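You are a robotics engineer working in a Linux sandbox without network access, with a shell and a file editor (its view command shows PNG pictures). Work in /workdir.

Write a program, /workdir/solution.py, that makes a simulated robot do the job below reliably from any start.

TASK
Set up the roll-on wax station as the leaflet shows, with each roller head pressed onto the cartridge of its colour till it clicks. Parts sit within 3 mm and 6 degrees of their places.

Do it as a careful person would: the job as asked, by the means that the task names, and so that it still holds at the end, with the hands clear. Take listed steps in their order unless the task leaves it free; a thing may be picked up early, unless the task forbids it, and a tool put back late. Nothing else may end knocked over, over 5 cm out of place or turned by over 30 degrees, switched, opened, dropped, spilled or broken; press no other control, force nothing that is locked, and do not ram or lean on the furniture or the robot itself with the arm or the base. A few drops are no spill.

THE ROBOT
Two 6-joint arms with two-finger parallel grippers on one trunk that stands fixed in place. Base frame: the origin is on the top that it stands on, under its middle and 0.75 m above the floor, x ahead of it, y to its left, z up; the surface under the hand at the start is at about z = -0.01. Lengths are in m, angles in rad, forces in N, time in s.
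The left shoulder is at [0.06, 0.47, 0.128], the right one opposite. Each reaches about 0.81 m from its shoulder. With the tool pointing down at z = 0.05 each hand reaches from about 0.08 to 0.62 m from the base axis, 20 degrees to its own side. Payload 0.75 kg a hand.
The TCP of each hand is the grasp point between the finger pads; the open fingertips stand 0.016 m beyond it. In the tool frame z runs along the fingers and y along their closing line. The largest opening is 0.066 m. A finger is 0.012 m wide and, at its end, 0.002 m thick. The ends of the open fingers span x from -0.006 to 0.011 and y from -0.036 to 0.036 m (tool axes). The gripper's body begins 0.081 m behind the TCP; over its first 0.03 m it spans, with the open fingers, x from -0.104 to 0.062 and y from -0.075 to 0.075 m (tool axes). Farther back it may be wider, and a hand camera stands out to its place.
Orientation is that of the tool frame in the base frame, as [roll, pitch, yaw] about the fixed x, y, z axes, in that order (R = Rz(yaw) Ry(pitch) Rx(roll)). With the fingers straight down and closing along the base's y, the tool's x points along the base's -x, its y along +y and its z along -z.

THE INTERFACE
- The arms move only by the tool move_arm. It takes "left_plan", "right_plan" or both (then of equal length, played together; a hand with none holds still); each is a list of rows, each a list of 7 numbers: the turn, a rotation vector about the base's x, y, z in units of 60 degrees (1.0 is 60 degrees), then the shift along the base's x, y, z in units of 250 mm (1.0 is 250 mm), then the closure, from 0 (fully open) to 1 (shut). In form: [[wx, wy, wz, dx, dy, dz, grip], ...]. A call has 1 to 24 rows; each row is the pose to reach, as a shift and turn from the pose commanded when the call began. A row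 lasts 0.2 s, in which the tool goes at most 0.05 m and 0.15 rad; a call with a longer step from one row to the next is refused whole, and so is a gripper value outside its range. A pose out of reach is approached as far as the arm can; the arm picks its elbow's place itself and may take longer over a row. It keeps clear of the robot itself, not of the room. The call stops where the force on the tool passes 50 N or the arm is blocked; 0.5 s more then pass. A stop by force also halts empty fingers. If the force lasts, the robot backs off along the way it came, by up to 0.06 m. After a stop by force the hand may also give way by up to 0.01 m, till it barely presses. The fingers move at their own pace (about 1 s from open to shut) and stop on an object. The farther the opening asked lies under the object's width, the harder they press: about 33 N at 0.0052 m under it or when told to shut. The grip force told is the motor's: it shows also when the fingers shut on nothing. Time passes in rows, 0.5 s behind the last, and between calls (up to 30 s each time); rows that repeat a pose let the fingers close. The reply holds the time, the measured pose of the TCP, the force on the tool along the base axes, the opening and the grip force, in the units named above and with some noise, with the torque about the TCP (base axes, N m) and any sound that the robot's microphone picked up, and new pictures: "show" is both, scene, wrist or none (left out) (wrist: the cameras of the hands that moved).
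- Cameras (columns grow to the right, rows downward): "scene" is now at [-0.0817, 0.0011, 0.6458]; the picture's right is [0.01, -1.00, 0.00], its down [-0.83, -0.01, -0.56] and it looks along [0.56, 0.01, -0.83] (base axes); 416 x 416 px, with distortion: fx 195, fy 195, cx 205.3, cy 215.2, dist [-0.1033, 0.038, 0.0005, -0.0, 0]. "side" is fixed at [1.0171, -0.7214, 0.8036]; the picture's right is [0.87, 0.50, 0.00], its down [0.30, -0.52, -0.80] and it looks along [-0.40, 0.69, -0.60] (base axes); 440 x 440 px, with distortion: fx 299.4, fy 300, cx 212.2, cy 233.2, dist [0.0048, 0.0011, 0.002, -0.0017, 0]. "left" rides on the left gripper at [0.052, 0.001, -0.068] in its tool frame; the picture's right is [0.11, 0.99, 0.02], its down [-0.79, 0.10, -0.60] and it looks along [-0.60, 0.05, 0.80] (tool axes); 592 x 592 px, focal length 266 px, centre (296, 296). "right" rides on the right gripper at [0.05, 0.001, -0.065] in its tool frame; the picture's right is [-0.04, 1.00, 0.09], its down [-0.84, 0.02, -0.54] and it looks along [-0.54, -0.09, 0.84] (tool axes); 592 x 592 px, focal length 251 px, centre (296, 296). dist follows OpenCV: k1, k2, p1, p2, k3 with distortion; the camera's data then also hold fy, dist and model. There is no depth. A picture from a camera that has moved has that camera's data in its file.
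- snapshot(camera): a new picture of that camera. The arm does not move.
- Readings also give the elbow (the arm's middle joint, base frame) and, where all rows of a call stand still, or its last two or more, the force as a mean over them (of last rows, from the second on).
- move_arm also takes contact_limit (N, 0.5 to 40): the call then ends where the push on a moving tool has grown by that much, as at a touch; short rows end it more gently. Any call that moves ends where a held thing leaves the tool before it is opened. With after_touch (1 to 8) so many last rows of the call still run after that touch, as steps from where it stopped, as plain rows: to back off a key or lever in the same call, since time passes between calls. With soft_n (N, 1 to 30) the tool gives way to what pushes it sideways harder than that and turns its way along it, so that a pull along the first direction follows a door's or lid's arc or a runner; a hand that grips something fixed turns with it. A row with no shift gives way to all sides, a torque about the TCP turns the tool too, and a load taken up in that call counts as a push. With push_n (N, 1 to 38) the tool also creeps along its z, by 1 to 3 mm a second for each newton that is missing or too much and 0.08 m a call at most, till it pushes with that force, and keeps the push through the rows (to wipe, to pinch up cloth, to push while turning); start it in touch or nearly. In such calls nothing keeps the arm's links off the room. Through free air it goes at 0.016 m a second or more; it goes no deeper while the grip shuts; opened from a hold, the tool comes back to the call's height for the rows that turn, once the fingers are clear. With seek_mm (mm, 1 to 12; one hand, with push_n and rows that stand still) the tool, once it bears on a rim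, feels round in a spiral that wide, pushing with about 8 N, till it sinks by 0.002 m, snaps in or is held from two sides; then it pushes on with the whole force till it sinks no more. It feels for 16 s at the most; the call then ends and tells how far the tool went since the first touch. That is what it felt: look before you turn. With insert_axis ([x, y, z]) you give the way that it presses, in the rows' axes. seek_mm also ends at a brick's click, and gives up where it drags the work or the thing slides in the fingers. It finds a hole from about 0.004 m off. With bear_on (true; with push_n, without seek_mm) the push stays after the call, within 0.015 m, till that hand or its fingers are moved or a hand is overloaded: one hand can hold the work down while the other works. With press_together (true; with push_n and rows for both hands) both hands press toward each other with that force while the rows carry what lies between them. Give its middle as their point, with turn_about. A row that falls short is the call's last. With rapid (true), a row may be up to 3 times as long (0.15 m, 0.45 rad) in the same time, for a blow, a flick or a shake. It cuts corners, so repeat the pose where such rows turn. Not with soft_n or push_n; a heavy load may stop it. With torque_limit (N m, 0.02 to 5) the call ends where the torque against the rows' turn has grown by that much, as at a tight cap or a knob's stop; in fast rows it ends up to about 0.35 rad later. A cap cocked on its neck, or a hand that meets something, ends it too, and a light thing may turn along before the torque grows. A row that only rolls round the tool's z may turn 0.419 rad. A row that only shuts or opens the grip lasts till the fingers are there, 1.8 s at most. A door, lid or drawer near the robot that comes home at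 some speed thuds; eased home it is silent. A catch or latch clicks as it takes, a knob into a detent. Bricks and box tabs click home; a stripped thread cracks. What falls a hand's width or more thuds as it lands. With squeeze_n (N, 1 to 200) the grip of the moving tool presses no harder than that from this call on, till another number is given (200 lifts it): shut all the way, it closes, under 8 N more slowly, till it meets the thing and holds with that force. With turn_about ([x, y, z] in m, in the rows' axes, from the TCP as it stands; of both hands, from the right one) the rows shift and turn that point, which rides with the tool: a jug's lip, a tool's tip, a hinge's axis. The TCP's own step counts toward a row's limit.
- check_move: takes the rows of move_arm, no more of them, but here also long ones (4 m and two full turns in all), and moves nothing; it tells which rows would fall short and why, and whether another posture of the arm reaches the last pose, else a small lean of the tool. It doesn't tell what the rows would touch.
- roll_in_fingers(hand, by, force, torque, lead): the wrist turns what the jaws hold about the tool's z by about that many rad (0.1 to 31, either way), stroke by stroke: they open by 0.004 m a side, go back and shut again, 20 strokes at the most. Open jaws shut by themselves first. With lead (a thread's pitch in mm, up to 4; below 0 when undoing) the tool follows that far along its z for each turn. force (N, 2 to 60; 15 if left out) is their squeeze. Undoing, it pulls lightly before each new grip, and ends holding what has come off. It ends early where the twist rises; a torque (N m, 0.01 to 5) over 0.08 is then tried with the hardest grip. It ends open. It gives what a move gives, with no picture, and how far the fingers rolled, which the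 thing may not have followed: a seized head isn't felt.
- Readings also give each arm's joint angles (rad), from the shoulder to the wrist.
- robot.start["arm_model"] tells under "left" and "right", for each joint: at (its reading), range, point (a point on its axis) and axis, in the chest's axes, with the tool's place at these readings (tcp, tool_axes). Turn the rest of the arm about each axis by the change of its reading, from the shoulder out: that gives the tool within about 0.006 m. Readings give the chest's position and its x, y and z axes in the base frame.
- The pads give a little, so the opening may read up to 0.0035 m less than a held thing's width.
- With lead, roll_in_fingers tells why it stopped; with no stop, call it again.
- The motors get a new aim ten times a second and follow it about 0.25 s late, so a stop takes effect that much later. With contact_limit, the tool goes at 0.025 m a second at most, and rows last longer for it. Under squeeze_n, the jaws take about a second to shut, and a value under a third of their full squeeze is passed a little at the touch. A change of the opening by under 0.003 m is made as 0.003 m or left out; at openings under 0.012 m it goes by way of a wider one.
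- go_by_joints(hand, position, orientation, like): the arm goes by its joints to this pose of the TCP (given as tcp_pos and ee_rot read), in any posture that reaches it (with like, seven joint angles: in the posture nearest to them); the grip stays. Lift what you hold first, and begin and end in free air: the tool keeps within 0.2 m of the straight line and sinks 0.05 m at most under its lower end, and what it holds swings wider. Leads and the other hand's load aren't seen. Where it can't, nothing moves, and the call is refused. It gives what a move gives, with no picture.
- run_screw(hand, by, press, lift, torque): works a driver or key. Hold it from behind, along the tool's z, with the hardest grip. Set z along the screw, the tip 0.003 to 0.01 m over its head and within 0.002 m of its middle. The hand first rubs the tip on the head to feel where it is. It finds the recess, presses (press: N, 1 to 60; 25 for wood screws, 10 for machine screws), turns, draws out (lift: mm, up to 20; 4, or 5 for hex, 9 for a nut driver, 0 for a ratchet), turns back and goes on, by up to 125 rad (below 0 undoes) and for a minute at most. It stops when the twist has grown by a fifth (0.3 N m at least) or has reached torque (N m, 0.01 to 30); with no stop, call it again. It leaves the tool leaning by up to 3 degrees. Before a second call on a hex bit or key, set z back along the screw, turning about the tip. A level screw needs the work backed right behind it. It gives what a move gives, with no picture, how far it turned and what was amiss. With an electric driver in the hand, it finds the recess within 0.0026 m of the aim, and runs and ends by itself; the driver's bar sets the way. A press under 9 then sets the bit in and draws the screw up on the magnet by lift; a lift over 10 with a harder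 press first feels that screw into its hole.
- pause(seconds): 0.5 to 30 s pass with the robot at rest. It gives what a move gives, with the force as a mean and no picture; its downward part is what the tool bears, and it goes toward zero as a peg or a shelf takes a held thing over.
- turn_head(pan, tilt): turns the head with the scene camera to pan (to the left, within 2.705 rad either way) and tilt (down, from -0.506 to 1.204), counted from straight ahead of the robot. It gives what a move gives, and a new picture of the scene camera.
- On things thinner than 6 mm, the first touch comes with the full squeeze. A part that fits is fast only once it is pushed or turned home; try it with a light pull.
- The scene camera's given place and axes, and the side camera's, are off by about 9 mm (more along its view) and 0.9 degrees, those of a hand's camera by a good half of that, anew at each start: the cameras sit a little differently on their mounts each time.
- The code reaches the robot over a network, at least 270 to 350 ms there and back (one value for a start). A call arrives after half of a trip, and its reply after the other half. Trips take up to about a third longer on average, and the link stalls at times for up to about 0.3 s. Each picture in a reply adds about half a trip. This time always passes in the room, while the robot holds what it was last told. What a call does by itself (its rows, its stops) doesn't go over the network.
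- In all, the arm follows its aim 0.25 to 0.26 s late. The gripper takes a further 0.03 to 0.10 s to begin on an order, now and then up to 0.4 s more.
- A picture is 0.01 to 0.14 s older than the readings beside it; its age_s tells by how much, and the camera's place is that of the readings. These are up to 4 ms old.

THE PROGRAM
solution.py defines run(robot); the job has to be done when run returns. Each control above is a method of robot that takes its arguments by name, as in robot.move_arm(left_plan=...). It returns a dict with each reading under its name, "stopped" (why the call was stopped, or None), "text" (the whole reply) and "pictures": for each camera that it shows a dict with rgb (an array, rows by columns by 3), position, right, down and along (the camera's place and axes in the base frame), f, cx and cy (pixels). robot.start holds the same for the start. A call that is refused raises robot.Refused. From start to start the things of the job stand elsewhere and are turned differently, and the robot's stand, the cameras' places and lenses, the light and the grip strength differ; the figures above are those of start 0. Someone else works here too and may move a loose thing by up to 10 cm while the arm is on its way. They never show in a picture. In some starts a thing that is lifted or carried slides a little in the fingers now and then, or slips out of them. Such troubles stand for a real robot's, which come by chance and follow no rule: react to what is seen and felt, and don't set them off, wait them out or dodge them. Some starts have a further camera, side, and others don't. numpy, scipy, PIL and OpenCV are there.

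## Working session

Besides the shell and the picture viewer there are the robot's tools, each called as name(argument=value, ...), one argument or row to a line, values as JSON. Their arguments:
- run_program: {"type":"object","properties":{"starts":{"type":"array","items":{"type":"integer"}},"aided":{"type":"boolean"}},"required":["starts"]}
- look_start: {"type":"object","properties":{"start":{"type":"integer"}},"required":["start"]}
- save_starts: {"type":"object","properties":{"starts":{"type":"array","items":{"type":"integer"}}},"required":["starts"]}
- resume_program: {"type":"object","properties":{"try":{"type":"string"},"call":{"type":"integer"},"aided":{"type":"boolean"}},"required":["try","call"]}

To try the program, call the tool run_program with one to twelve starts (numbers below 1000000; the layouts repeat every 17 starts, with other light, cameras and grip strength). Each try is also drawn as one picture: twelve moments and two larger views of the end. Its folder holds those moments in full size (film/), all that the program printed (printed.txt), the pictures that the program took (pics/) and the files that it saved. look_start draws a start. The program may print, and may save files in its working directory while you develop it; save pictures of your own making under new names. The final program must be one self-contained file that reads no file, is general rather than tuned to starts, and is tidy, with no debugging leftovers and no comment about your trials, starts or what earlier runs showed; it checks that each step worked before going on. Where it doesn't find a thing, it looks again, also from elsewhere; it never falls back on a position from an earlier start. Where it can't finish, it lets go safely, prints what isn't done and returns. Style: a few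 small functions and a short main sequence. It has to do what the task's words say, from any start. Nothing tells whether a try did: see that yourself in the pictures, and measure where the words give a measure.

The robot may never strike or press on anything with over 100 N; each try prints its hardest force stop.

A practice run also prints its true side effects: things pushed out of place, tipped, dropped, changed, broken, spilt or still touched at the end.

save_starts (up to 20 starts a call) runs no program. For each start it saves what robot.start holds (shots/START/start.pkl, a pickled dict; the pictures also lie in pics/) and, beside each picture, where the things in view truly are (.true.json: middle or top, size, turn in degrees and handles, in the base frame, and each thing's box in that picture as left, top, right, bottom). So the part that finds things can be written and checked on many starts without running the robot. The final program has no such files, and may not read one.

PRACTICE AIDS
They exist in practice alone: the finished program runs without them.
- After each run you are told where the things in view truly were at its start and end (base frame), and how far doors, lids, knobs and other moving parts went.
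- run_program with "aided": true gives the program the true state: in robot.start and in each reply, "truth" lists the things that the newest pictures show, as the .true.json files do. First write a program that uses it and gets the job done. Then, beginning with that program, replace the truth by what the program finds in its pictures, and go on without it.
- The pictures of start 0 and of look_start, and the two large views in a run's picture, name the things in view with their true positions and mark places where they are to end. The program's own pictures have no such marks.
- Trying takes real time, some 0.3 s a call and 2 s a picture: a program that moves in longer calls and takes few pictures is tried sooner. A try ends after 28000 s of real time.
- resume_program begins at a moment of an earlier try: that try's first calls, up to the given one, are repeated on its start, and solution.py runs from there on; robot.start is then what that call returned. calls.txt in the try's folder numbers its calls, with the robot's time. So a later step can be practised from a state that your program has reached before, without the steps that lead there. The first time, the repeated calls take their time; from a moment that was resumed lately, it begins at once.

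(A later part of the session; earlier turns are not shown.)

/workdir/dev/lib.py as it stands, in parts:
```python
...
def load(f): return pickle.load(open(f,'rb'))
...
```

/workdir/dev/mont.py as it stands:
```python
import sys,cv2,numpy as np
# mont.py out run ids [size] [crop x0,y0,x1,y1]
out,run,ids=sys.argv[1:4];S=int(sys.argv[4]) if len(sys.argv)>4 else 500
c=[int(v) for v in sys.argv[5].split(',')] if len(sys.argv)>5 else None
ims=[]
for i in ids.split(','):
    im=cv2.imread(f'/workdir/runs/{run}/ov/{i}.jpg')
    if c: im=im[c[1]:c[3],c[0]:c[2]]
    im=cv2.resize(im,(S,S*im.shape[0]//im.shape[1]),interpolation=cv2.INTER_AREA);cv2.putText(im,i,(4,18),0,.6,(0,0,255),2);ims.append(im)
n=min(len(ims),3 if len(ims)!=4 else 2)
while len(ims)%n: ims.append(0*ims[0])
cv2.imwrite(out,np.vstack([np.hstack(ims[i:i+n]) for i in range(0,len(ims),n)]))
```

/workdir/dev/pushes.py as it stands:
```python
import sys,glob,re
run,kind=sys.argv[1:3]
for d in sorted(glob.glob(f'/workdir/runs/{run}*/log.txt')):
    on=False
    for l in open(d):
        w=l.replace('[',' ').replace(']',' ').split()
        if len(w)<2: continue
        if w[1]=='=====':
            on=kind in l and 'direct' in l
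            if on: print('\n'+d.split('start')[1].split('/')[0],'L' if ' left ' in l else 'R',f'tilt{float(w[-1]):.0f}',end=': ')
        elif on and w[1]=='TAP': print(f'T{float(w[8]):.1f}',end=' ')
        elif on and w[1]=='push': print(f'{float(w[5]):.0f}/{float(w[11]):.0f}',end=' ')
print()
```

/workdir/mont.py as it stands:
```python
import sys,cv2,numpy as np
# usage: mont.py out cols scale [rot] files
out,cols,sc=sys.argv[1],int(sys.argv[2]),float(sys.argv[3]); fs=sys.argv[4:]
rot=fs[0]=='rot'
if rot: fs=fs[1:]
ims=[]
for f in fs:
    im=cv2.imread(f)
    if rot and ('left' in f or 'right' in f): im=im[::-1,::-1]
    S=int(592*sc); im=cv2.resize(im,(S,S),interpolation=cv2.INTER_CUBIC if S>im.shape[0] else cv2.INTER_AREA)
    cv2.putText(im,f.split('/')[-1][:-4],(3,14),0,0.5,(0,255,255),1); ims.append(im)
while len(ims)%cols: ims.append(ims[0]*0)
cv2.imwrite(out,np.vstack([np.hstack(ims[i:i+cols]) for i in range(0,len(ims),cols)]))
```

```bash
cd /workdir; python3 dev/pushes.py 018 cover | cut -c1-420; python3 dev/pushes.py 018 head | cut -c1-300
```

```text
10 R tilt6: T-7.5 32/0 12/0 -1/8 -2/10 -2/11 
10 L tilt30: 
10 L tilt30: T-6.0 32/8 24/2 -1/3 -1/3 -2/12 
10 L tilt12: T-6.2 32/5 20/2 -1/5 -1/6 -2/10 
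13 R tilt12: T-7.2 31/2 24/14 17/17 4/16 1/15 -1/13 -3/15 -4/14 -6/16 -7/15 -7/13 -8/14 -8/14 
13 L tilt18: T-5.9 33/2 31/12 31/9 22/10 18/22 17/16 16/14 16/14 16/15 
13 R tilt24: 40/7 39/5 39/13 38/16 38/19 37/19 37/19 34/21 26/24 10/22 -0/21 -4/24 -4/28 -4/31 -4/31 
13 L tilt6: T-4.7 33/0 31/14 31/9 31/15 31/16 
14 R tilt24: T-5.5 32/4 11/3 -4/3 -5/6 -5/8 -6/12 
14 L tilt18: T-6.5 31/4 11/2 -1/9 -1/5 -1/9 
14 L tilt6: T-5.2 34/8 34/16 34/7 33/15 33/15 33/16 
15 R tilt12: T-6.5 30/6 21/13 20/16 21/1 21/10 20/16 19/16 18/15 15/13 10/16 5/16 1/14 -1/13 -2/11 -3/14 -4/15 -6/12 -7/14 -9/14 -10/14 -11/16 -13/16 -14/16 -15/17 -17/16 -18/16 -20/16 -21/16 -22/15 -23/16 -31/7 -32/17 -32/18 
15 L tilt30: T2.7 T2.8 T2.6 T2.1 46/6 44/8 42/12 39/13 37/15 37/16 36/15 35/18 34/18 32/18 31/13 31/9 
15 L tilt12: T-4.9 31/2 30/12 30/9 29/16 29/15 
16 R tilt12: 
16 R tilt36: T-6.0 32/4 30/13 30/3 30/11 29/15 29/15 29/14 
16 L tilt18: T-4.9 33/7 31/7 31/4 31/11 30/13 28/15 27/18 27/18 27/16 
16 L tilt12: T-6.7 31/5 15/1 -1/5 -1/4 -1/9 
20 R tilt24: T-3.0 T-5.4 30/1 5/1 0/10 -0/11 -1/14 
20 L tilt12: T-6.1 34/2 32/12 32/6 30/15 29/17 29/15 29/16 
20 L tilt6: T-5.7 33/1 12/2 -1/10 -1/10 -1/9 

10 R tilt18: T-1.2 T-2.4 3/8 2/10 -2/16 
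10 R tilt6: T-2.9 T-4.5 2/6 -1/7 
10 R tilt7: T-4.0 -0/6 
13 R tilt30: T-2.1 T-2.1 4/3 4/10 3/12 -1/15 
13 R tilt12: T-1.8 T-1.2 5/6 4/11 3/14 -1/14 
13 R tilt6: T-1.7 T-2.6 4/10 3/12 1/15 1/15 -1/16 
14 R tilt24: T1.5 T1.4 T1.2 6/5 4/14 4/11 0/14 
14 R tilt6: T-1.4 T-0.9 T-0.8 5/6 3/9 3/9 -1/16 
14 R tilt6: T-2.5 T-2.8 -0/3 
15 R tilt24: T-0.6 T-0.5 T-0.8 6/6 5/10 5/14 4/17 4/21 3/23 -1/24 
15 R tilt6: T-0.3 T-0.1 T-0.3 6/5 6/10 6/17 6/20 6/21 6/26 6/30 6/32 6/34 5/38 5/40 -3/42 
15 R tilt6: T-0.9 T-0.8 T-0.9 6/9 5/12 4/16 3/22 3/23 -1/22 
16 R tilt24: T-0.4 T0.2 T-0.5 6/4 5/13 5/16 4/20 3/19 3/20 -2/20 
16 R tilt6: T-0.5 T0.2 T0.4 T-0.7 6/6 5/8 4/13 0/16 
16 R tilt24: T0.3 T0.1 T0.2 7/6 6/12 5/18 4/17 4/20 3/25 -1/24 
20 R tilt42: T-1.3 T-1.9 5/6 4/11 4/15 2/17 2/20 1/21 -2/21 
20 R tilt24: T-0.6 T-0.1 T-0.1 5/6 5/10 5/15 3/19 3/19 3/20 2/23 -2/29 
20 R tilt6: 
20 R tilt12: T-0.2 T-0.7 T-0.7 6/7 6/14 4/16 4/16 3/18 -0/20 
24 R tilt24: T-1.7 T2.1 T-1.8 5/5 5/6 3/14 3/15 -0/18 
24 R tilt6: 
24 R tilt6: 
24 R tilt18: T-0.0 T-0.2 T0.2 7/6 7/10 6/15 4/17 4/22 -0/23 
24 R tilt6: T0.2 T-0.3 T-0.7 5/8 3/11 3/12 3/15 3/19 3/22 3/23 3/28 2/31 -9/27 -13/32 -16/31 -22/33 -22/43 
```

```bash
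cd /workdir; for s in 13 15; do echo == $s; awk '/===== cover/{f=1} f' runs/018_start$s/log.txt | grep -v "fit dock" | cut -c1-130 | head -48; done
```

```text
== 13
1040 ===== cover right direct cost 1.9 width 0.029 tilt [11.6 12.0]
1057   fit cover [0.16 -0.35 -0.05 0.03 0.01 -0.67] 0.62 0.62 [51] #123
1057   fit cover [-0.31 -0.42 0.03 0.04 0 -0.3] 0.64 0.64 [30 51] #124
1066 at grip [-0.02 0.78 1.5 0.44 -0.1 0.25]
1068 gripped 0.0296 0.0291 9.4 [0.51 -0.36 0.76 -0.05 -0.17 -0.26]
1071   fit cover [-3.9 0.4 7.0 -0.39 0.2 0.74] 0.63 0.64 [53] #125
1074   fit cover [-2.6 0.15 -6.2 -0.2 5.8 0.31] 0.60 0.62 [53] #126
1074   fit warmer [-0.03 -0.16 0.02 0 -0 0] 0.87 0.87 [17] #128
1083 TAP cover 0 [0 0] [-0.13 1.4 -7.2 0.16 0.09 0.03] [0.1 1.9 1.9]
1085 push 3 [-1.9 1.3 31.3 0.24 0.47 -0] [0.7 -1.0 2.1] [0 0]
1087 push 3 [2.0 0.36 23.7 -0.18 -0.44 0.03] [0.1 -1.9 14.0] [0.51 0.55]
1089 push 7 [0.49 -0.27 16.9 -0.23 -0.83 0.13] [-1.0 -3.7 16.7] [0.66 -0.02]
1090 push 11 [-4.7 -0.47 4.3 0.3 0.62 -0.1] [-0.2 -3.5 15.5] [0.66 -0.02]
1092 push 11 [-3.4 -0.56 0.66 0.52 0.71 -0.28] [-0.1 -2.6 14.7] [0.47 2.3]
1094 push 12 [-2.2 -0.86 -1.1 0.52 1.1 -0.59] [0.6 -3.9 13.0] [0.1 3.8]
1095 push 12 [-0.81 0.07 -2.9 0.3 0.97 -0.35] [1.2 -1.6 15.4] [-0.34 4.3]
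1097 push 12 [-0.07 0.98 -4.3 0.42 1.1 -0.31] [0.8 -1.8 13.9] [-0.34 4.3]
1099 push 12 [0.61 1.2 -5.7 0.37 0.97 -0.07] [1.5 -0.3 15.5] [-0.23 4.1]
1100 push 12 [0.75 1.2 -6.6 0.36 0.7 0.14] [1.6 2.1 15.3] [0.03 3.5]
1102 push 12 [0.1 1.6 -7.4 0.42 0.81 0.1] [1.3 0.4 12.7] [0.27 3.0]
1104 push 12 [0.19 1.4 -7.8 0.41 0.81 -0.02] [0.3 1.8 14.5] [0.6 2.8]
1105 push 12 [0.43 1.4 -8.3 0.42 0.68 -0] [0 0.6 13.8] [0.88 2.5]
1117   fit warmer [-0.05 0.44 0.03 -0.01 0.01 0.05] 0.85 0.85 [20 33] #130
1117   fit cover [0.02 0.35 0 0.14 -0.04 -0.99] 0.49 0.49 [53 56] #131
1117 IN PLACE cover [0.04 0.42 0 0.14 -0.04 -0.99] 0.49
1117 ===== cover left direct cost 2.0 width 0.029 tilt [18.2 17.9]
1133   fit cover [-0.03 -0.08 -0.12 0.01 0.01 0.13] 0.60 0.60 [53] #132
1133   fit cover [-0.18 0.22 -0.24 -0.01 0.04 0.24] 0.63 0.63 [53 53] #133
1138 at grip [-0.75 0.28 0.58 -0.16 -0.03 0.16]
1141 gripped 0.0296 0.0291 9.8 [-1.1 0.68 -0.58 -0.13 -0.17 -0.08]
1143   fit cover [0.25 0.35 -0.48 -0.02 0.26 0] 0.67 0.67 [53] #134
1147   fit cover [0.05 0.21 -0.17 -0.07 0.49 0.04] 0.72 0.72 [53] #135
1147   fit warmer [0.19 0.07 -0 -0 0.01 -0.07] 0.86 0.86 [11] #137
1155 TAP cover 0 [0 0] [0.69 -0.37 -5.9 -0.08 -0.02 0.15] [3.8 -6.1 1.8]
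1156 push 3 [1.8 1.1 32.6 0.34 -0.6 -0.05] [-1.0 1.7 1.9] [0 0]
1159 push 3 [-0.02 -0.94 30.7 -0.99 1.1 0.1] [1.3 -1.8 12.1] [0.25 -0.45]
1161 push 7 [-0.04 -0.31 30.9 -0.17 0.25 0.06] [-2.1 4.0 9.3] [0.24 -0.54]
1162 push 11 [5.1 0.43 22.0 0.73 -1.4 0.27] [-1.9 3.6 9.7] [0.24 -0.54]
1165 push 9 [-0.2 -1.8 18.0 -0.35 0.86 0.34] [-0.1 3.7 22.3] [-0.03 -2.7]
1167 push 12 [0.98 -1.6 17.2 -0.25 0.35 0.23] [-0.7 4.3 16.1] [-0.51 -2.8]
1168 push 12 [3.1 -0.79 16.4 0.21 -0.45 0.28] [-1.4 5.6 13.6] [-1.1 -3.3]
1170 push 12 [2.8 -1.1 16.3 0.27 -0.56 0.36] [-2.5 8.5 14.2] [-1.6 -4.6]
1172 push 12 [2.5 -1.2 16.4 0.28 -0.62 0.36] [-2.5 6.9 15.0] [-2.3 -5.6]
1173   fit cover [-6.8 -0.2 -5.4 0.08 -8.3 0.07] 0.44 0.46 [53] #138
1185   fit warmer [0.26 2.1 0.16 0.02 0.01 -0.82] 0.59 0.61 [20 35] #140
1185   fit cover [0.42 0.84 35.2 -1.1 0.58 0.71] 0.39 0.40 [53 54] #141
1185 IN PLACE cover [0.16 0.35 35.2 -1.1 0.58 0.71] 0.4
1185 TROUBLE cover it is not seen to sit in its place
== 15
1018 ===== cover right direct cost 1.5 width 0.028 tilt [5.2 12.0]
1032   fit cover [-0.03 0.14 -0.07 -0 -0.01 0.23] 0.69 0.69 [53] #127
1032   fit cover [-0.25 -0.08 -0.12 -0.01 -0.02 0.2] 0.66 0.66 [53 53] #128
1037 at grip [-0.29 -0.2 -1.5 -0.29 0.06 0.14]
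1040 gripped 0.0285 0.028 9.8 [-0.18 -0.02 -0.81 0.11 -0.02 0.11]
1042   fit cover [-0.27 -0.06 0.04 -0.13 0.49 -0] 0.71 0.71 [53] #129
1046   fit cover [0.32 0.16 -0.16 -0.03 -0.1 -0.17] 0.80 0.80 [53] #130
1046   fit warmer [0.05 -0 0.01 -0 0 0.01] 0.83 0.83 [8] #132
1052 TAP cover 0 [0 0] [-0.92 -0.28 -6.5 0.06 0.26 -0.12] [0.5 0.4 0.4]
1054 push 3 [-0.03 0.08 30.3 -0.24 -0.24 -0.12] [-0.6 1.1 6.2] [0 0]
1057 push 3 [-7.2 -0.02 21.2 0.53 1.5 0.29] [1.7 4.4 13.4] [0 0]
1059 push 3 [-8.0 0.08 20.0 1.4 2.9 0.19] [1.9 5.5 16.3] [0.1 -3.6]
1061 push 4 [0.05 -1.0 21.1 0.53 1.4 0.23] [0.2 4.8 0.6] [0.61 -6.9]
1062 push 8 [0.27 -0.92 21.1 0.35 1.0 0.38] [-1.0 2.8 9.9] [1.2 -6.5]
1064 push 12 [0.43 -1.2 20.3 0.11 0.88 0.38] [0.4 4.8 16.1] [1.6 -6.1]
1066 push 12 [0.5 -1.2 19.3 -0 0.65 0.34] [0.8 3.7 15.6] [2.1 -5.7]
1067 push 12 [0.27 -0.45 18.0 -0.01 0.65 0.34] [0.4 5.0 14.9] [2.5 -5.3]
1069 push 12 [0.87 -0.31 14.8 -0.08 0.26 0.41] [0.9 4.7 13.2] [2.5 -5.3]
1071 push 12 [-0.17 -0.35 10.4 -0.07 0.54 0.23] [0.9 4.9 15.7] [2.6 -5.1]
1072 push 12 [-1.5 -0.12 4.7 0.12 0.88 0.19] [0.3 4.5 16.4] [2.6 -5.1]
1074 push 12 [0.26 -0.28 0.86 -0.01 0.48 0.33] [1.7 4.9 13.9] [2.6 -5.1]
1076 push 12 [0.65 -0.43 -0.95 0.04 0.25 0.32] [1.3 5.2 12.6] [2.6 -5.1]
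1077 push 12 [1.0 -0.82 -2.1 -0.08 0.2 0.34] [1.5 5.0 11.4] [2.6 -4.9]
1079 push 12 [1.4 -0.16 -3.3 -0.03 0.08 0.33] [1.2 1.8 13.5] [2.9 -4.6]
1080 push 12 [1.4 -0.55 -3.8 -0.4 0.26 0.53] [0.6 3.3 14.9] [2.9 -4.2]
1082 push 12 [1.9 -0.52 -5.7 -0.71 -0.13 0.47] [-1.4 0.4 12.5] [3.0 -3.6]
1084 push 12 [2.7 -0.51 -7.1 -0.49 -0.24 0.31] [0.4 -0.1 14.1] [3.0 -2.9]
1085 push 12 [3.5 -0.18 -8.7 -0.62 -0.52 0.1] [-1.0 -1.9 13.9] [3.1 -1.8]
1087 push 12 [2.9 0.49 -10.2 -0.62 -0.46 -0.07] [-3.3 -3.9 14.1] [3.0 -0.2]
1089 push 12 [2.3 0.78 -11.4 -0.63 -0.52 -0.42] [-1.8 -4.2 15.5] [2.6 1.0]
1090 push 12 [1.9 1.0 -13.0 -0.64 -0.52 -0.53] [0 -2.3 15.7] [2.1 1.9]
1092 push 12 [2.0 1.1 -13.9 -0.52 -0.53 -0.5] [-1.4 -3.5 15.5] [1.4 2.5]
1094 push 12 [1.5 1.2 -15.0 -0.52 -0.52 -0.67] [-1.7 -5.0 16.9] [0.75 3.2]
1095 push 12 [1.2 1.0 -16.6 -0.58 -0.52 -0.77] [-0.5 -4.5 15.7] [0.11 3.7]
1097 push 12 [0.97 1.0 -18.2 -0.47 -0.53 -0.8] [0.9 -3.2 15.8] [-0.43 4.0]
1098 push 12 [0.7 1.2 -19.5 -0.24 -0.43 -0.67] [0.6 -3.4 15.9] [-0.87 4.2]
1100 push 12 [0.78 1.1 -20.6 -0.24 -0.43 -0.67] [0.2 -2.8 15.5] [-1.3 4.3]
1102 push 12 [0.4 1.2 -21.8 -0.12 -0.32 -0.7] [2.2 -3.2 14.9] [-1.6 4.5]
1103 push 12 [0.41 1.1 -22.9 -0.12 -0.32 -0.7] [1.3 -2.6 16.0] [-1.9 4.5]
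1105 push 12 [2.2 -0.65 -31.4 -0.56 -1.2 -0.56] [1.4 -0.5 6.8] [-2.2 4.5]
1107 push 10 [1.8 0.01 -31.6 -0.14 -0.83 -0.47] [0.5 -4.5 17.2] [-2.1 4.8]
1108 push 12 [1.6 0.06 -31.7 -0.08 -0.61 -0.48] [-0.6 -5.1 17.8] [-2.1 5.0]
1121   fit warmer [-0.38 0.29 -0.14 -0.01 -0.01 -0.08] 0.94 0.94 [41 38] #134
1121   fit cover [-0.2 0.1 0.94 0.1 0.15 -0.09] 0.50 0.50 [53 72] #135
1121 IN PLACE cover [-0.27 0.15 0.94 0.1 0.15 -0.09] 0.5
1121 ===== cover left direct cost 2.7 width 0.028 tilt [30.0 30.0]
1139   fit cover [-0.25 -0.39 0.05 0 0.02 -0.05] 0.68 0.68 [53] #136
1139   fit cover [0.33 -0.12 0.12 0.02 0 0.36] 0.64 0.64 [72 53] #137
```

```bash
cd /workdir; awk '/===== green cartridge/{f=1} f' runs/018_start21/log.txt | cut -c1-130 | head -52; echo; sed -n 256,277p runs/018_start24/log.txt | cut -c1-130
```

```text
579 ===== green cartridge right direct cost 2.4 width 0.023 tilt [6.1 6.0]
591   fit green cartridge [-0.1 -0.23 0.03 0.01 -0.01 -0.08] 0.76 0.76 [23] #49
591   fit green cartridge [-0.43 0.48 -0.13 0.03 -0.03 -0.13] 0.83 0.83 [72 23] #50
595 at grip [0.9 -0.08 0.17 -0.08 0.11 -0.18]
597 gripped 0.0227 0.0233 33.0 [1.3 -0.75 -1.2 0.05 -0.01 -0.27]
599   fit green cartridge [0.2 -0.14 -0.07 0.02 0.05 -0.01] 0.69 0.69 [18] #51
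613   fit green cartridge [0.08 0.01 2.2 -0.11 5.1 -0.01] 0.60 0.72 [21] #52
613   fit dock [0.11 0.24 -0.03 0 0 0.02] 0.76 0.76 [22] #53
613   fit warmer [0.08 0.01 0 -0 0 -0.03] 0.60 0.60 [1] #54
622 TAP cartridge 0 [0 0] [-0.85 0.39 -2.3 0.13 0.22 0.06] [2.3 4.9 1.8]
623   fit green cartridge [0.03 -0.01 0.02 -0.13 0.09 0.01] 0.77 0.77 [32] #55
623   fit dock [0.13 0.26 -0.03 0 0 0.02] 0.82 0.82 [27] #56
623   fit warmer [-0 -0 0 0 -0 0.02] 0.74 0.74 [4] #57
628 TAP cartridge 1 [-0 0] [-0.76 0.29 -2.4 0.03 0.23 0.13] [2.6 5.1 2.9]
629 push 3 [-0.06 0.93 79.4 0.25 0.42 -0.05] [0.6 0.7 11.2] [0 0]
631 push 7 [-0.27 1.0 79.3 0.03 0.23 0.13] [-2.0 -1.5 7.8] [0 0]
632 push 11 [1.3 0.89 79.3 0.16 0.12 -0.16] [-0.7 -0.6 15.0] [0 0]
634 push 15 [0.38 0.88 79.2 0.16 0.24 -0.16] [0.2 1.2 19.9] [-0.03 0.5]
636 push 19 [0.79 0.85 78.6 0.1 0 -0.16] [-1.1 -0.2 21.5] [-0.03 0.51]
638 push 23 [-1.3 1 76.7 0.08 0.29 -0.21] [1.5 4.6 23.8] [-0.03 0.51]
639 push 23 [-1.4 0.88 76.6 0.08 0.29 -0.21] [1.2 4.3 23.4] [-0.03 0.49]
641 push 27 [-4.8 0.29 75.1 0.23 0.71 0.02] [0.2 3.9 24.1] [-0.03 0.44]
642 push 27 [-5.3 -0.22 75.2 0.37 1.1 0.36] [3.8 10.5 24.3] [0.58 -1.4]
644 push 28 [-5.2 -0.59 75.3 0.48 1.3 0.59] [4.1 9.5 24.5] [1.6 -3.2]
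646 push 30 [-4.9 -1.2 75.4 0.47 1.2 0.7] [2.2 8.7 27.1] [2.9 -4.7]
648 push 32 [-4.8 -1.1 75.2 0.42 1.2 0.82] [0.4 6.8 30.9] [4.5 -6.0]
649 push 33 [-5.2 -1.1 75.0 0.35 1.4 0.93] [0.9 9.7 32.6] [6.0 -7.2]
651 push 34 [-5.3 -0.86 74.7 0.15 1.6 1.1] [-1.3 9.1 32.5] [7.4 -8.5]
652 push 36 [-6.0 -0.76 74.4 0.14 1.7 1.3] [0.2 10.9 35.0] [8.4 -9.7]
654 push 38 [-7.5 -0.89 73.6 0.1 2.1 1.5] [1.3 16.0 39.1] [9.4 -11.2]
656   fit green cartridge [-7.8 -0.02 7.3 0.01 -9.0 -0] 0.66 0.70 [30] #58
672   fit dock [0.26 -0.55 -0.34 0.06 -0.01 -0.29] 0.78 0.78 [35 23] #59
672   fit warmer [-0.3 -0.23 -0.18 0 -0.01 0.27] 0.74 0.74 [27 38] #60
672   fit green cartridge [-0.6 0.74 67.9 0.69 -0.22 0.53] 0.21 0.25 [72 65] #61
672 IN PLACE green cartridge [-0.4 1.4 67.9 0.69 -0.22 0.53] 0.25
672 TROUBLE green cartridge it is not seen to sit in its place
678 ===== green cartridge right direct cost 2.6 width 0.023 tilt [5.3 12.1]
693   fit green cartridge [0.13 -0.18 -0.01 -0.01 0 -0.3] 0.60 0.60 [47] #62
693   fit green cartridge [0.04 -0.15 -0.04 -0.01 -0.01 -0.21] 0.45 0.45 [58 48] #63
693 TROUBLE green cartridge it is no longer where it was seen
705   fit dock [-0.53 -0.29 -0.12 0 -0.01 -0.04] 0.76 0.76 [67 26] #64
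705   fit warmer [0.46 -0.32 0.03 -0.01 0.03 -0.35] 0.58 0.58 [39 68] #65
705   fit green cartridge [0.93 0.83 15.8 -0.66 -0.15 1.7] 0.22 0.36 [68 59] #66
705 IN PLACE green cartridge [1.1 0.22 15.8 -0.66 -0.15 1.7] 0.36
764 SEARCH NEAR green cartridge [0.31 -0.11 0.16] False
764 TROUBLE green cartridge it is not in sight
781 SEARCH TABLE
903   fit yellow cartridge [1.1 -0.61 0.47 0.02 0.04 -0.06] 0.75 0.75 [15 17  0  3  6 15 16 16 16  0 16 21  0  6  0 13  0 11 12 16
903   fit yellow head [-0.17 -0.46 -0.26 0.01 -0.02 0.14] 0.75 0.75 [  0  18   0  49   3   0   0  62 106   0  30   0   0 102 104 1
903   fit pink cartridge [0.06 0.8 0.07 -0.01 -0 0] 0.51 0.51 [ 4 15  0  2  3  9 11 15  9  0 13  3  0  4  0 16  0 16 17 16  8 15 1
903   fit pink head [-0.31 -0.34 -0.16 -0.01 -0.02 0.01] 0.73 0.73 [  0  73   0   0   0   0   0   0 121   0  89   0   0  92  80 10
903   fit green head [-0.24 -0.36 -0.15 -0.01 0.03 -0.19] 0.72 0.72 [  0  65   0  56  15   0   0  87 104   0   0   0   0 103 109 1

1100   fit warmer [0.46 0.01 0 0 0.02 0.12] 0.89 0.89 [16] #117
1100   fit green cartridge [0.01 -2.9 0.02 0 0 -0.32] 0.63 0.74 [12] #118
1109 TAP head 0 [0 0] [-2.0 0.72 0.19 0.44 0.63 -0.02] [-0.5 -0.3 10.7]
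1110   fit green head [0.22 0.01 -0.13 -0.05 -0.69 0.07] 0.74 0.74 [62] #119
1110   fit dock [-0.1 0.01 0.03 -0.03 -0 0] 0.86 0.86 [38] #120
1110   fit warmer [0.08 0.21 0.01 -0 0.03 0.02] 0.87 0.87 [23] #121
1110   fit green cartridge [-0.02 0.02 -0 -0 0 -0.01] 0.49 0.49 [7] #122
1118 TAP head 1 [-0 0] [-1.7 0.91 -0.34 0.36 0.54 0.08] [-0.3 -0.4 10.6]
1119   fit green head [0.27 -0.06 0.01 0.01 -0.71 0.03] 0.69 0.69 [59] #123
1119   fit dock [0.16 0.14 0.01 -0.03 0 -0.06] 0.86 0.86 [33] #124
1119   fit warmer [0.08 0.18 -0.02 -0 0.03 -0.12] 0.90 0.90 [23] #125
1119   fit green cartridge [0.01 0.02 -0 -0 0 0] 0.71 0.71 [4] #126
1127 TAP head 2 [0 -0] [-0.52 0.45 -0.73 0.37 0.43 -0.12] [-0.6 0 10.0]
1129 push 3 [0.73 0.26 5.0 0.32 0.3 -0.11] [0.4 -1.4 7.9] [0 0]
1130 push 7 [1.2 0.07 3.0 -0 -0.05 -0.08] [-0.9 -1.7 10.6] [-0 0.03]
1132 push 7 [1.2 0.07 3.0 -0 -0.05 -0.08] [-0.5 0.1 12.5] [-0.01 0.26]
1134 push 11 [1.1 -0 2.9 0.11 0.06 -0.09] [-2.0 -1.3 15.3] [-0.02 0.49]
1135 push 15 [1.1 -0 2.9 0.11 -0.05 -0.09] [-1.0 -0.1 18.7] [-0 0.72]
1137 push 19 [1.2 -0.16 2.9 0 -0.06 -0.08] [1.5 -0.4 21.7] [0.01 0.94]
1138 push 23 [1.2 -0.26 2.8 0.01 -0.06 -0.19] [-0.4 -1.0 23.4] [0.06 1.2]
1140 push 27 [1.2 -0.36 2.7 0.01 -0.06 -0.19] [-1.1 -1.1 28.5] [0.13 1.5]
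1142 push 31 [1.2 -0.25 2.4 0.19 -0.22 -0.09] [0.9 -1.2 30.6] [0.22 1.8]
```

```bash
cd /workdir; sed -n 250,257p runs/018_start24/log.txt | cut -c1-130; python3 dev/mont.py /tmp/a.png 018_start24 118,123,126,127,129,130 520; python3 dev/mont.py /tmp/b.png 018_start21 51,52,55,58,61,62 520
```

```text
1078   fit green head [-0.13 -0.05 0.16 0.03 -0.02 0.11] 0.79 0.79 [114 116] #113
1083 at grip [0.29 0.43 -0.17 -0.02 -0.21 -0.16]
1085 gripped 0.0229 0.0236 21.3 [0.56 -0.33 0.12 0.15 -0.07 -0.41]
1087   fit green head [-0.26 0.25 0.15 -0.06 0.14 0] 0.81 0.81 [64] #114
1100   fit green head [-0.08 0.02 0.05 -0.05 0.12 -0.02] 0.76 0.76 [63] #115
1100   fit dock [0.15 -0.19 0.03 -0.03 0 -0.14] 0.77 0.77 [31] #116
1100   fit warmer [0.46 0.01 0 0 0.02 0.12] 0.89 0.89 [16] #117
1100   fit green cartridge [0.01 -2.9 0.02 0 0 -0.32] 0.63 0.74 [12] #118
```

View /tmp/a.png

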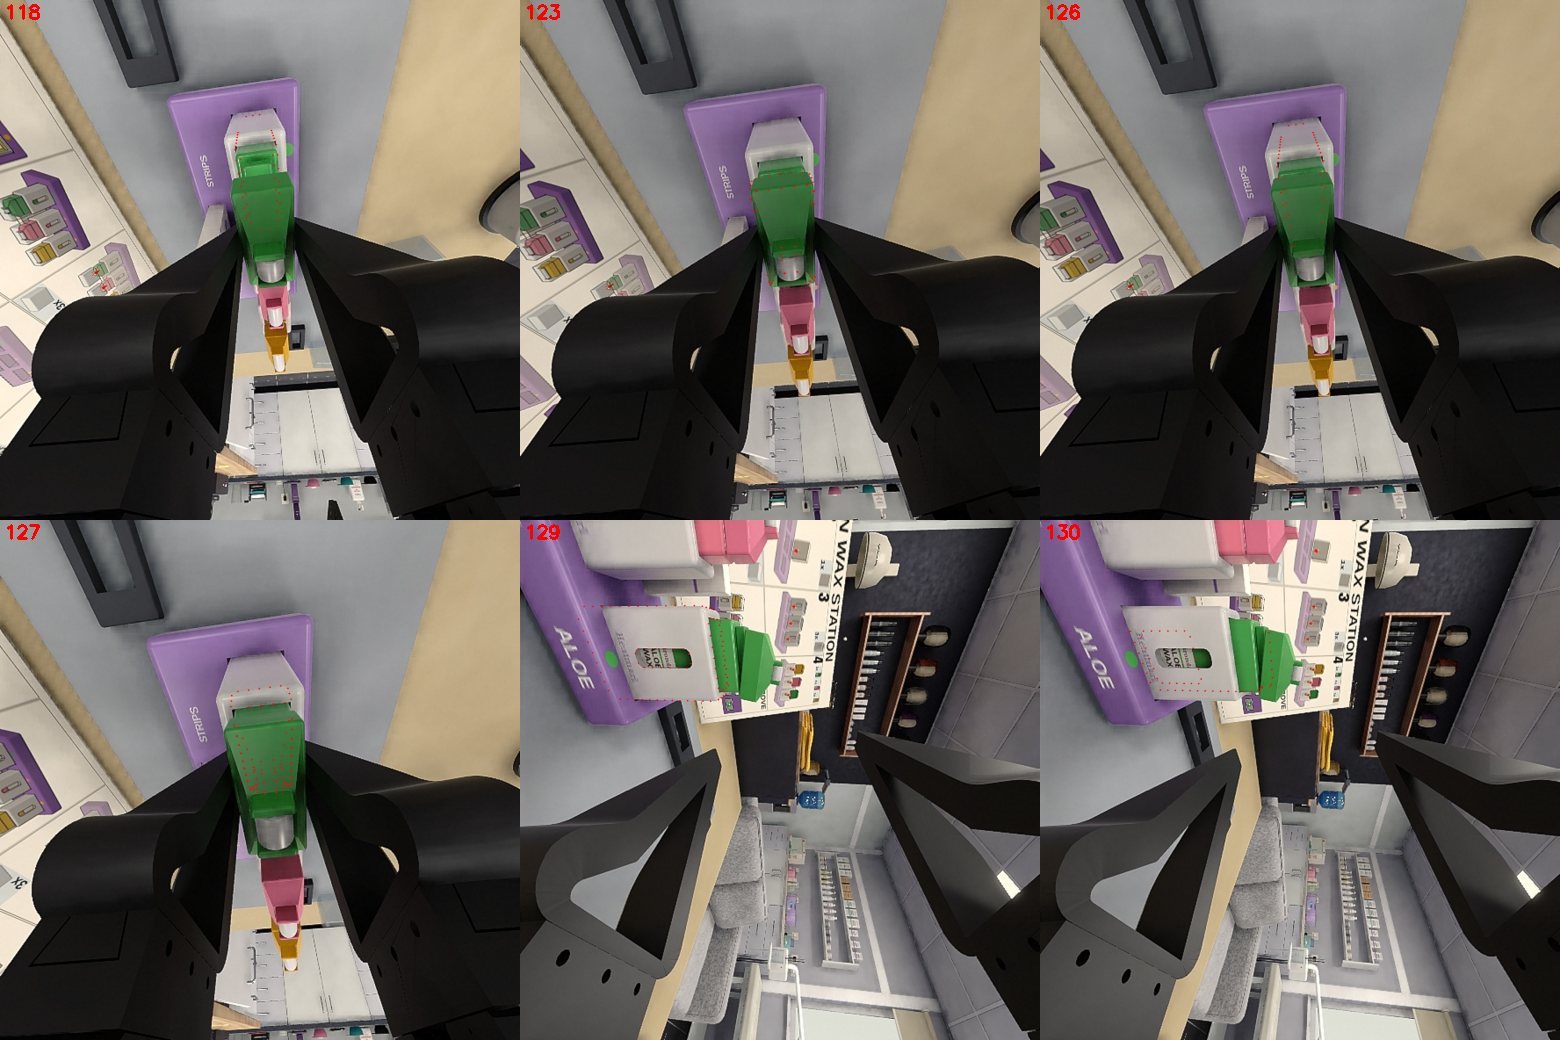

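View /tmp/b.png

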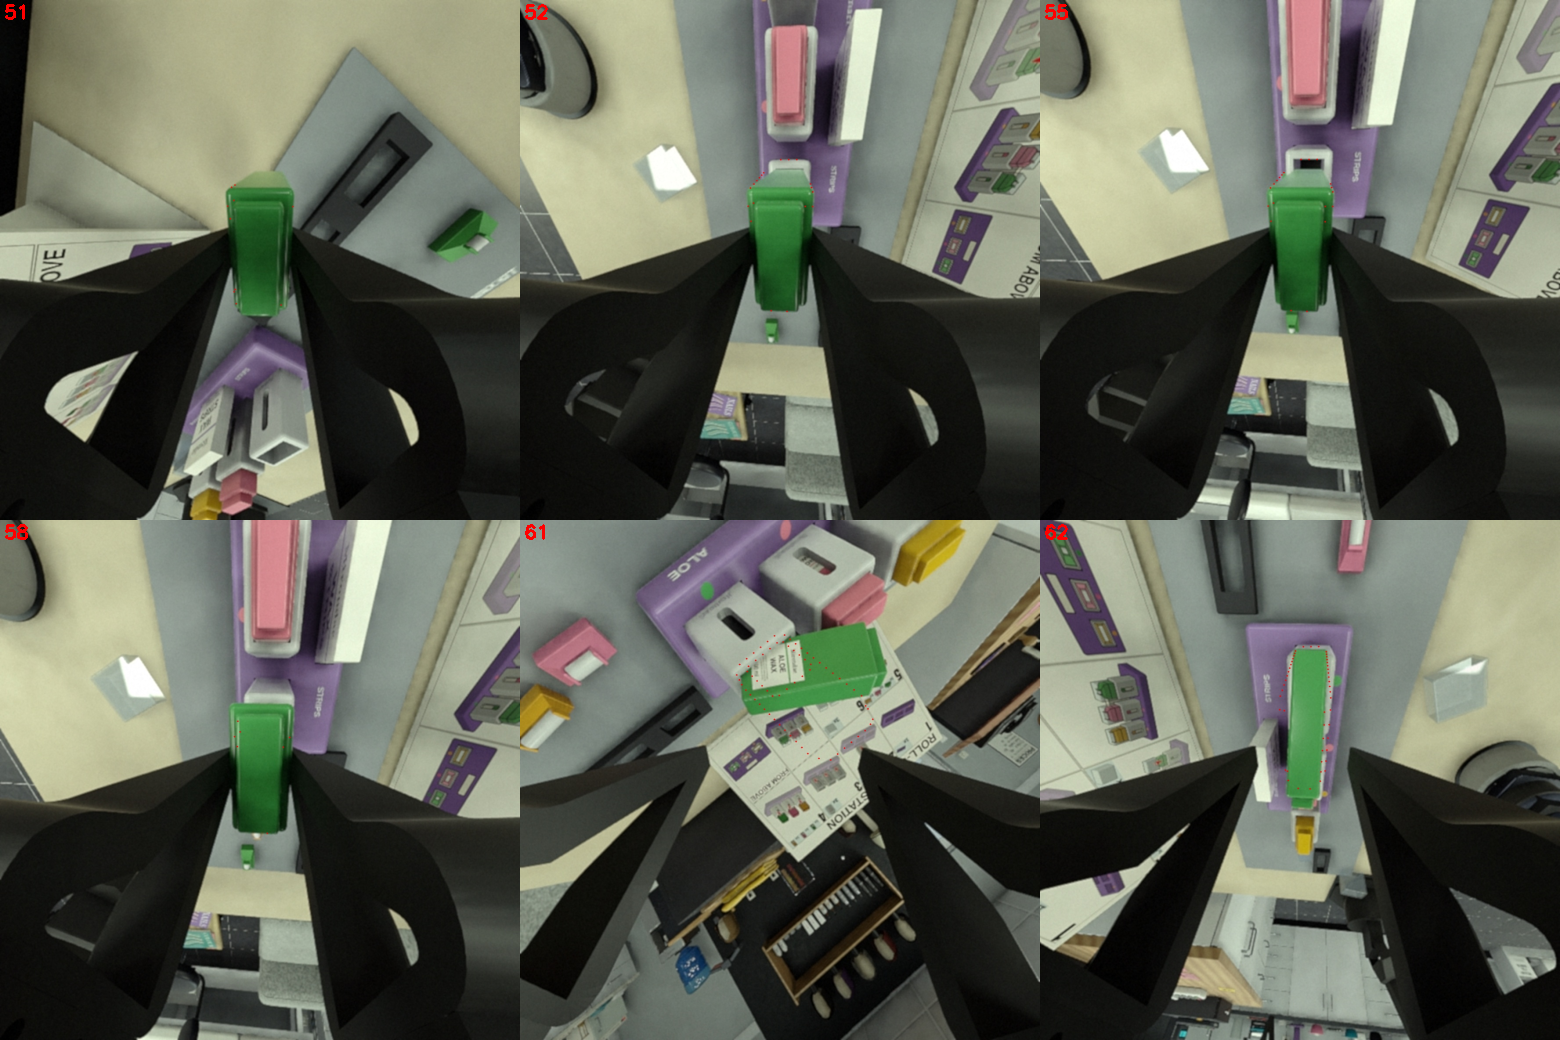

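```bash
cd /workdir; python3 dev/mont.py /tmp/b.png 018_start21 51,52,54,55,57,58 480 460,280,760,620
```

```text
(no output)
```

View /tmp/b.png

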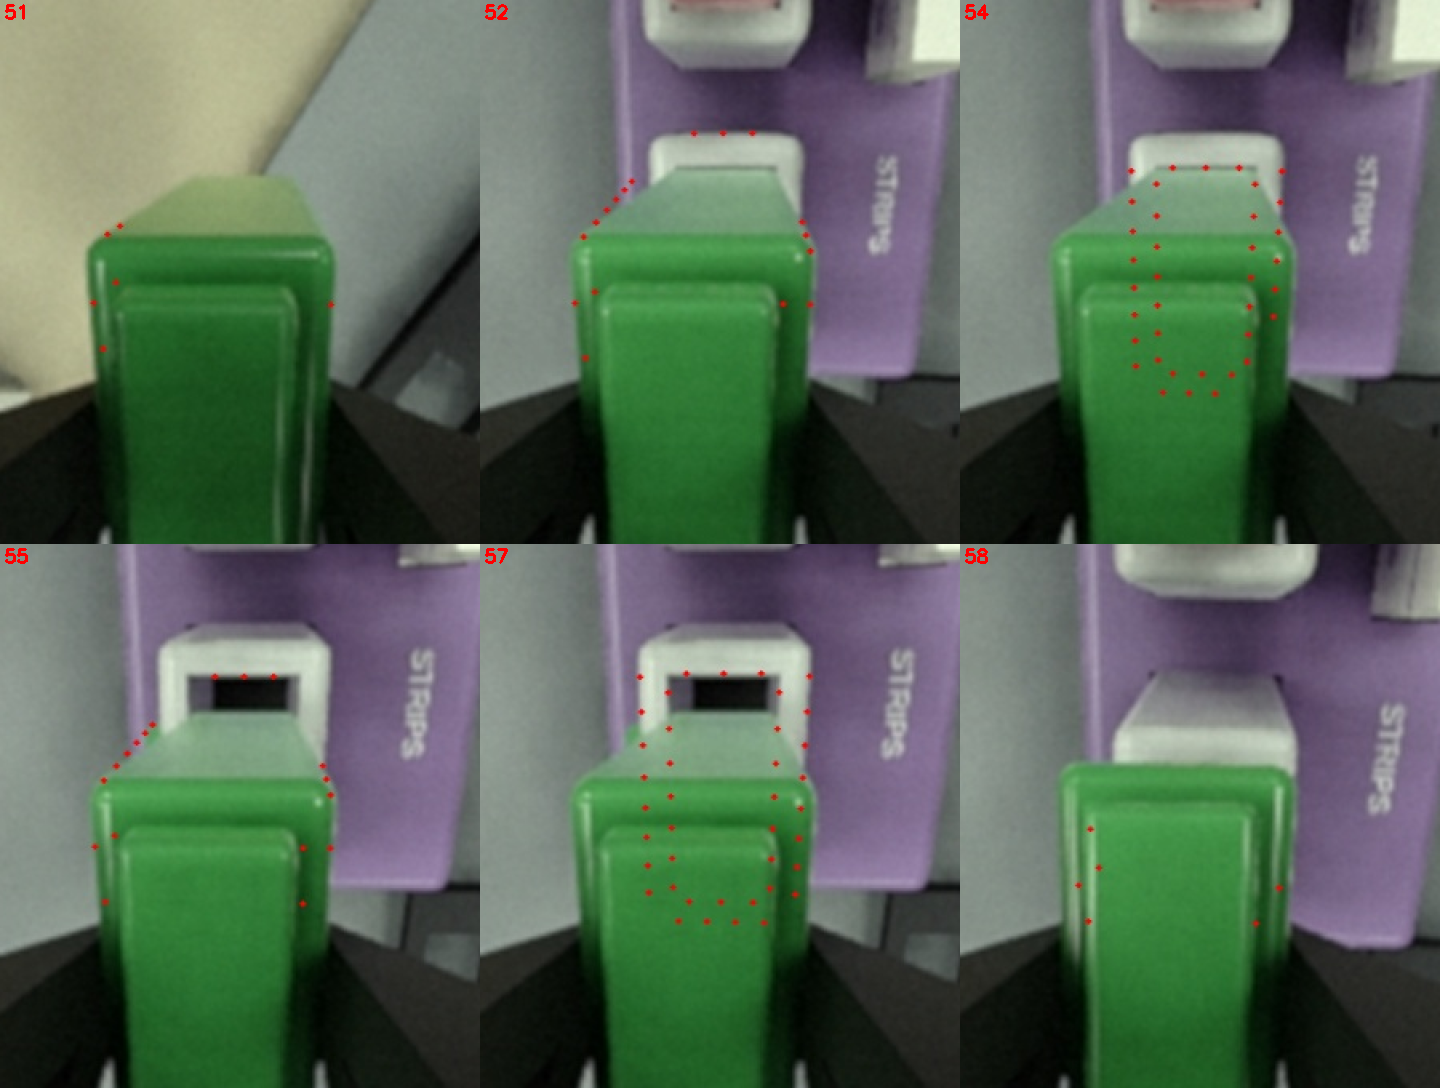

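```bash
cd /workdir; cat > dev/slides.py <<'E'
import sys,glob,re,numpy as np
n=0
for d in sorted(sum([glob.glob(f'/workdir/runs/{r}*/log.txt') for r in sys.argv[1:]],[])):
    held=None;last='';prev=''
    for l in open(d):
        w=l.split()
        if len(w)<2: continue
        if w[1]=='=====': name=re.split(' (left|right) ',l.split('===== ')[1])[0];held=None
        if w[1]=='gripped': held=name;last='lift';prev=''
        if w[1] in('TAP','push'): last=w[1]
        if w[1]=='fit' and held and l.split('fit ')[1].startswith(held+' ['):
            b=re.findall(r'\[([^\]]*)\]',l)
            if len(b[1].split())>1: held=None;continue
            v=np.array(b[0].split(),float);n+=1
            if np.abs(v[:3]).max()>1.0 or abs(v[4])>1.5: print(d.split('/')[-2],last,l.strip(),'prev',prev)
            last='carry';prev=w[-1]
print(n)
E
python3 dev/slides.py 016 017 018
```

```text
018_start10 lift 169   fit carton [-1.7 -0.09 1.4 -0.44 0.03 0.47] 0.79 0.83 [38] #2 prev 
018_start10 lift 415   fit yellow cartridge [1.9 -0.62 5.4 -0.25 0.29 0.21] 0.77 0.78 [46] #30 prev 
018_start10 carry 606   fit green cartridge [-0.47 -0.17 11.6 -0 3.5 -0.15] 0.20 0.66 [55] #49 prev #48
018_start10 carry 706   fit green cartridge [0.36 -0.22 2.7 -0.01 1.3 -0] 0.67 0.76 [39] #59 prev #58
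018_start13 carry 438   fit warmer [4.2 0.15 4.5 -0.07 1.8 0.24] 0.59 0.86 [54] #28 prev #27
018_start13 TAP 534   fit yellow cartridge [1.5 -0.15 5.2 -0.02 1.1 -0.32] 0.78 0.82 [41] #43 prev #40
018_start13 TAP 543   fit yellow cartridge [0.8 -0.01 2.9 0.18 0.49 -0.14] 0.76 0.80 [40] #46 prev #43
018_start13 lift 811   fit yellow head [0.23 -0.13 -1.5 -0.2 5.3 0.33] 0.54 0.73 [81] #75 prev 
018_start13 lift 1071   fit cover [-3.9 0.4 7.0 -0.39 0.2 0.74] 0.63 0.64 [53] #125 prev 
018_start13 carry 1074   fit cover [-2.6 0.15 -6.2 -0.2 5.8 0.31] 0.60 0.62 [53] #126 prev #125
018_start13 push 1173   fit cover [-6.8 -0.2 -5.4 0.08 -8.3 0.07] 0.44 0.46 [53] #138 prev #135
018_start13 lift 1218   fit cover [-6.4 -0.23 -1.6 0.15 8.8 -0.36] 0.34 0.49 [45] #144 prev 
018_start13 carry 1300   fit cover [-0.62 0.13 4.1 0.01 0.68 0.04] 0.43 0.62 [26] #151 prev #150
018_start13 push 1320   fit cover [1.1 -0.06 -2.4 -0.02 1.0 -0.21] 0.65 0.67 [31] #154 prev #151
018_start14 lift 1035   fit cover [-0.13 -0.25 -1.1 0.08 0.16 0.6] 0.55 0.56 [49] #126 prev 
018_start14 carry 1109   fit cover [0.63 -0.08 -2.5 0.02 0.34 0.08] 0.53 0.58 [46] #136 prev #135
018_start14 push 1128   fit cover [-7.4 0.46 7.5 0.02 -9.7 0.15] 0.51 0.51 [34] #139 prev #136
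018_start15 lift 173   fit carton [-1.1 -0.29 0.71 -1.4 0.48 0.7] 0.73 0.82 [45] #2 prev 
018_start15 carry 787   fit pink head [-1.3 -0.36 1.8 -0.16 5.3 0.28] 0.66 0.70 [74] #82 prev #81
018_start15 carry 790   fit pink head [3.5 0.24 -4.0 -0.15 0.94 0.04] 0.72 0.76 [72] #83 prev #82
018_start15 lift 836   fit pink head [2.2 -0.02 -2.2 -0.02 0.92 0.03] 0.71 0.73 [72] #86 prev 
018_start15 lift 885   fit pink head [0.93 0.11 -1.5 -0.01 -0.56 -0.27] 0.76 0.77 [96] #91 prev 
018_start15 push 1206   fit cover [6.2 0.48 0.04 0.19 10.4 0.27] 0.48 0.53 [50] #151 prev #148
018_start16 lift 568   fit yellow cartridge [-6.7 0.55 16.2 0.15 -14.7 0] 0.20 0.45 [27] #34 prev 
018_start16 carry 576   fit yellow cartridge [-2.3 -0.3 9.4 -0.11 8.5 0.29] 0.62 0.75 [30] #35 prev #34
018_start16 lift 930   fit green cartridge [5.0 0.14 -4.5 0.07 -4.8 0.02] 0.77 0.83 [22] #60 prev 
018_start16 carry 938   fit green cartridge [2.0 -0.11 2.1 -0.14 -4.5 0.39] 0.69 0.83 [31] #61 prev #60
018_start16 carry 941   fit green cartridge [-3.1 0.02 -3.8 -0.01 -0.5 0.01] 0.84 0.85 [35] #62 prev #61
018_start16 TAP 1051   fit yellow head [-1.2 -0.1 -0.61 -0.21 2.5 0.08] 0.66 0.69 [90] #83 prev #79
018_start16 lift 1139   fit pink head [2.5 0.17 -2.9 -0.17 4.5 0.12] 0.71 0.74 [70] #93 prev 
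018_start16 carry 1187   fit pink head [0.37 -0.13 1.4 0.05 2.9 -0.07] 0.69 0.72 [73] #99 prev #98
018_start16 carry 1536   fit cover [0.57 -0.12 5.7 0.01 1.6 0.26] 0.49 0.61 [45] #152 prev #151
018_start16 push 1562   fit cover [-4.3 0.41 -3.8 0.04 4.9 -0.21] 0.45 0.52 [53] #155 prev #152
018_start16 carry 1596   fit cover [1.7 0.11 5.9 0.13 0.56 -0.19] 0.45 0.65 [48] #162 prev #161
018_start20 lift 393   fit yellow cartridge [4.2 0.24 -3.1 0.08 -1.3 0.03] 0.72 0.76 [30] #30 prev 
018_start20 lift 617   fit yellow head [2.2 -0.02 2.1 -0.02 9.6 0.04] 0.55 0.59 [40] #60 prev 
018_start20 carry 631   fit yellow head [-1.8 0.04 0.15 0.04 -7.1 -0.01] 0.58 0.64 [38] #61 prev #60
018_start20 push 1129   fit cover [-4.2 0.05 4.5 -0.05 -0.35 -0.23] 0.47 0.55 [53] #146 prev #143
018_start21 carry 449   fit yellow cartridge [-0.24 -0.34 2.6 -0.25 0.92 0.05] 0.78 0.78 [42] #31 prev #30
018_start21 carry 613   fit green cartridge [0.08 0.01 2.2 -0.11 5.1 -0.01] 0.60 0.72 [21] #52 prev #51
018_start21 push 656   fit green cartridge [-7.8 -0.02 7.3 0.01 -9.0 -0] 0.66 0.70 [30] #58 prev #55
018_start24 lift 170   fit carton [-1.4 -0.11 0.95 -0.22 0.56 0.06] 0.87 0.87 [46] #2 prev 
018_start24 carry 242   fit warmer [3.8 -0.25 6.5 0.31 -2.8 -0.43] 0.54 0.82 [45] #10 prev #9
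018_start24 carry 655   fit yellow head [1.6 -0.05 3.9 0.1 0.81 0.24] 0.48 0.69 [79] #58 prev #57
018_start24 TAP 673   fit yellow head [0.17 -0.01 2.9 0.15 1.9 0.03] 0.63 0.69 [94] #66 prev #62
018_start24 carry 740   fit pink head [-0.16 0.05 1.8 -0.12 1.7 -0.02] 0.77 0.78 [84] #81 prev #77
018_start24 TAP 1019   fit pink head [0.33 0.07 -0.64 -0.15 5.7 0.17] 0.63 0.68 [84] #100 prev #96
018_start24 push 1152   fit green head [0.62 -0.11 8.1 -0 8.3 -0.02] 0.32 0.58 [43] #127 prev #123
287
```

```bash
cd /workdir; ls runs/018_start21/ runs/018_start21/pics | head -20; ls runs/018_start21/pics | wc -l; python3 - <<'E'
import json,glob
f=sorted(glob.glob('/workdir/shots/3/pics/*side*.true.json'))[0]
d=json.load(open(f));print(type(d));print(json.dumps(d if isinstance(d,list) else d)[:900])
E
df -h /workdir | tail -1; du -sh runs
```

```text
runs/018_start21/:
calls.txt
film
film.png
log.txt
near_764.pkl
ov
pics
printed.txt
scene.pkl
solution.py
st
survey.pkl
table_1047.pkl
table_1191.pkl
table_903.pkl

runs/018_start21/pics:
000_left.json
000_left.png
346
<class 'dict'>
{"time_s": 0.0, "things": [{"name": "wax strip carton", "centre": [0.351, 0.395, 0.053], "size": [0.075, 0.018, 0.099], "yaw": 83.0, "tilt": 0, "foot_top_z": [0.004, 0.103], "box": [204, 194, 212, 218]}, {"name": "roll-on warmer", "centre": [0.46, -0.321, 0.053], "size": [0.066, 0.038, 0.099], "yaw": -44.0, "tilt": 0, "foot_top_z": [0.004, 0.103], "box": [204, 358, 227, 390]}, {"name": "honey wax cartridge", "centre": [0.532, 0.441, 0.058], "size": [0.052, 0.024, 0.109], "yaw": 73.0, "tilt": 0, "foot_top_z": [0.004, 0.113], "box": [242, 190, 251, 213]}, {"name": "roller cover", "centre": [0.382, 0.284, 0.031], "size": [0.059, 0.031, 0.056], "yaw": -20.0, "tilt": 0, "foot_top_z": [0.004, 0.059], "box": [205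, 221, 219, 236]}, {"name": "roll-on warmer", "centre": [0.544, 0.309, 0.053], "size": [0.066, 0.038, 0.099], "yaw": 34.0, "tilt": 0, "foot_top_z": [0.004, 0.103], "box": [240, 211, 257
/dev/vda        252G  4.8G   77G   6% /
3.3G	runs
```

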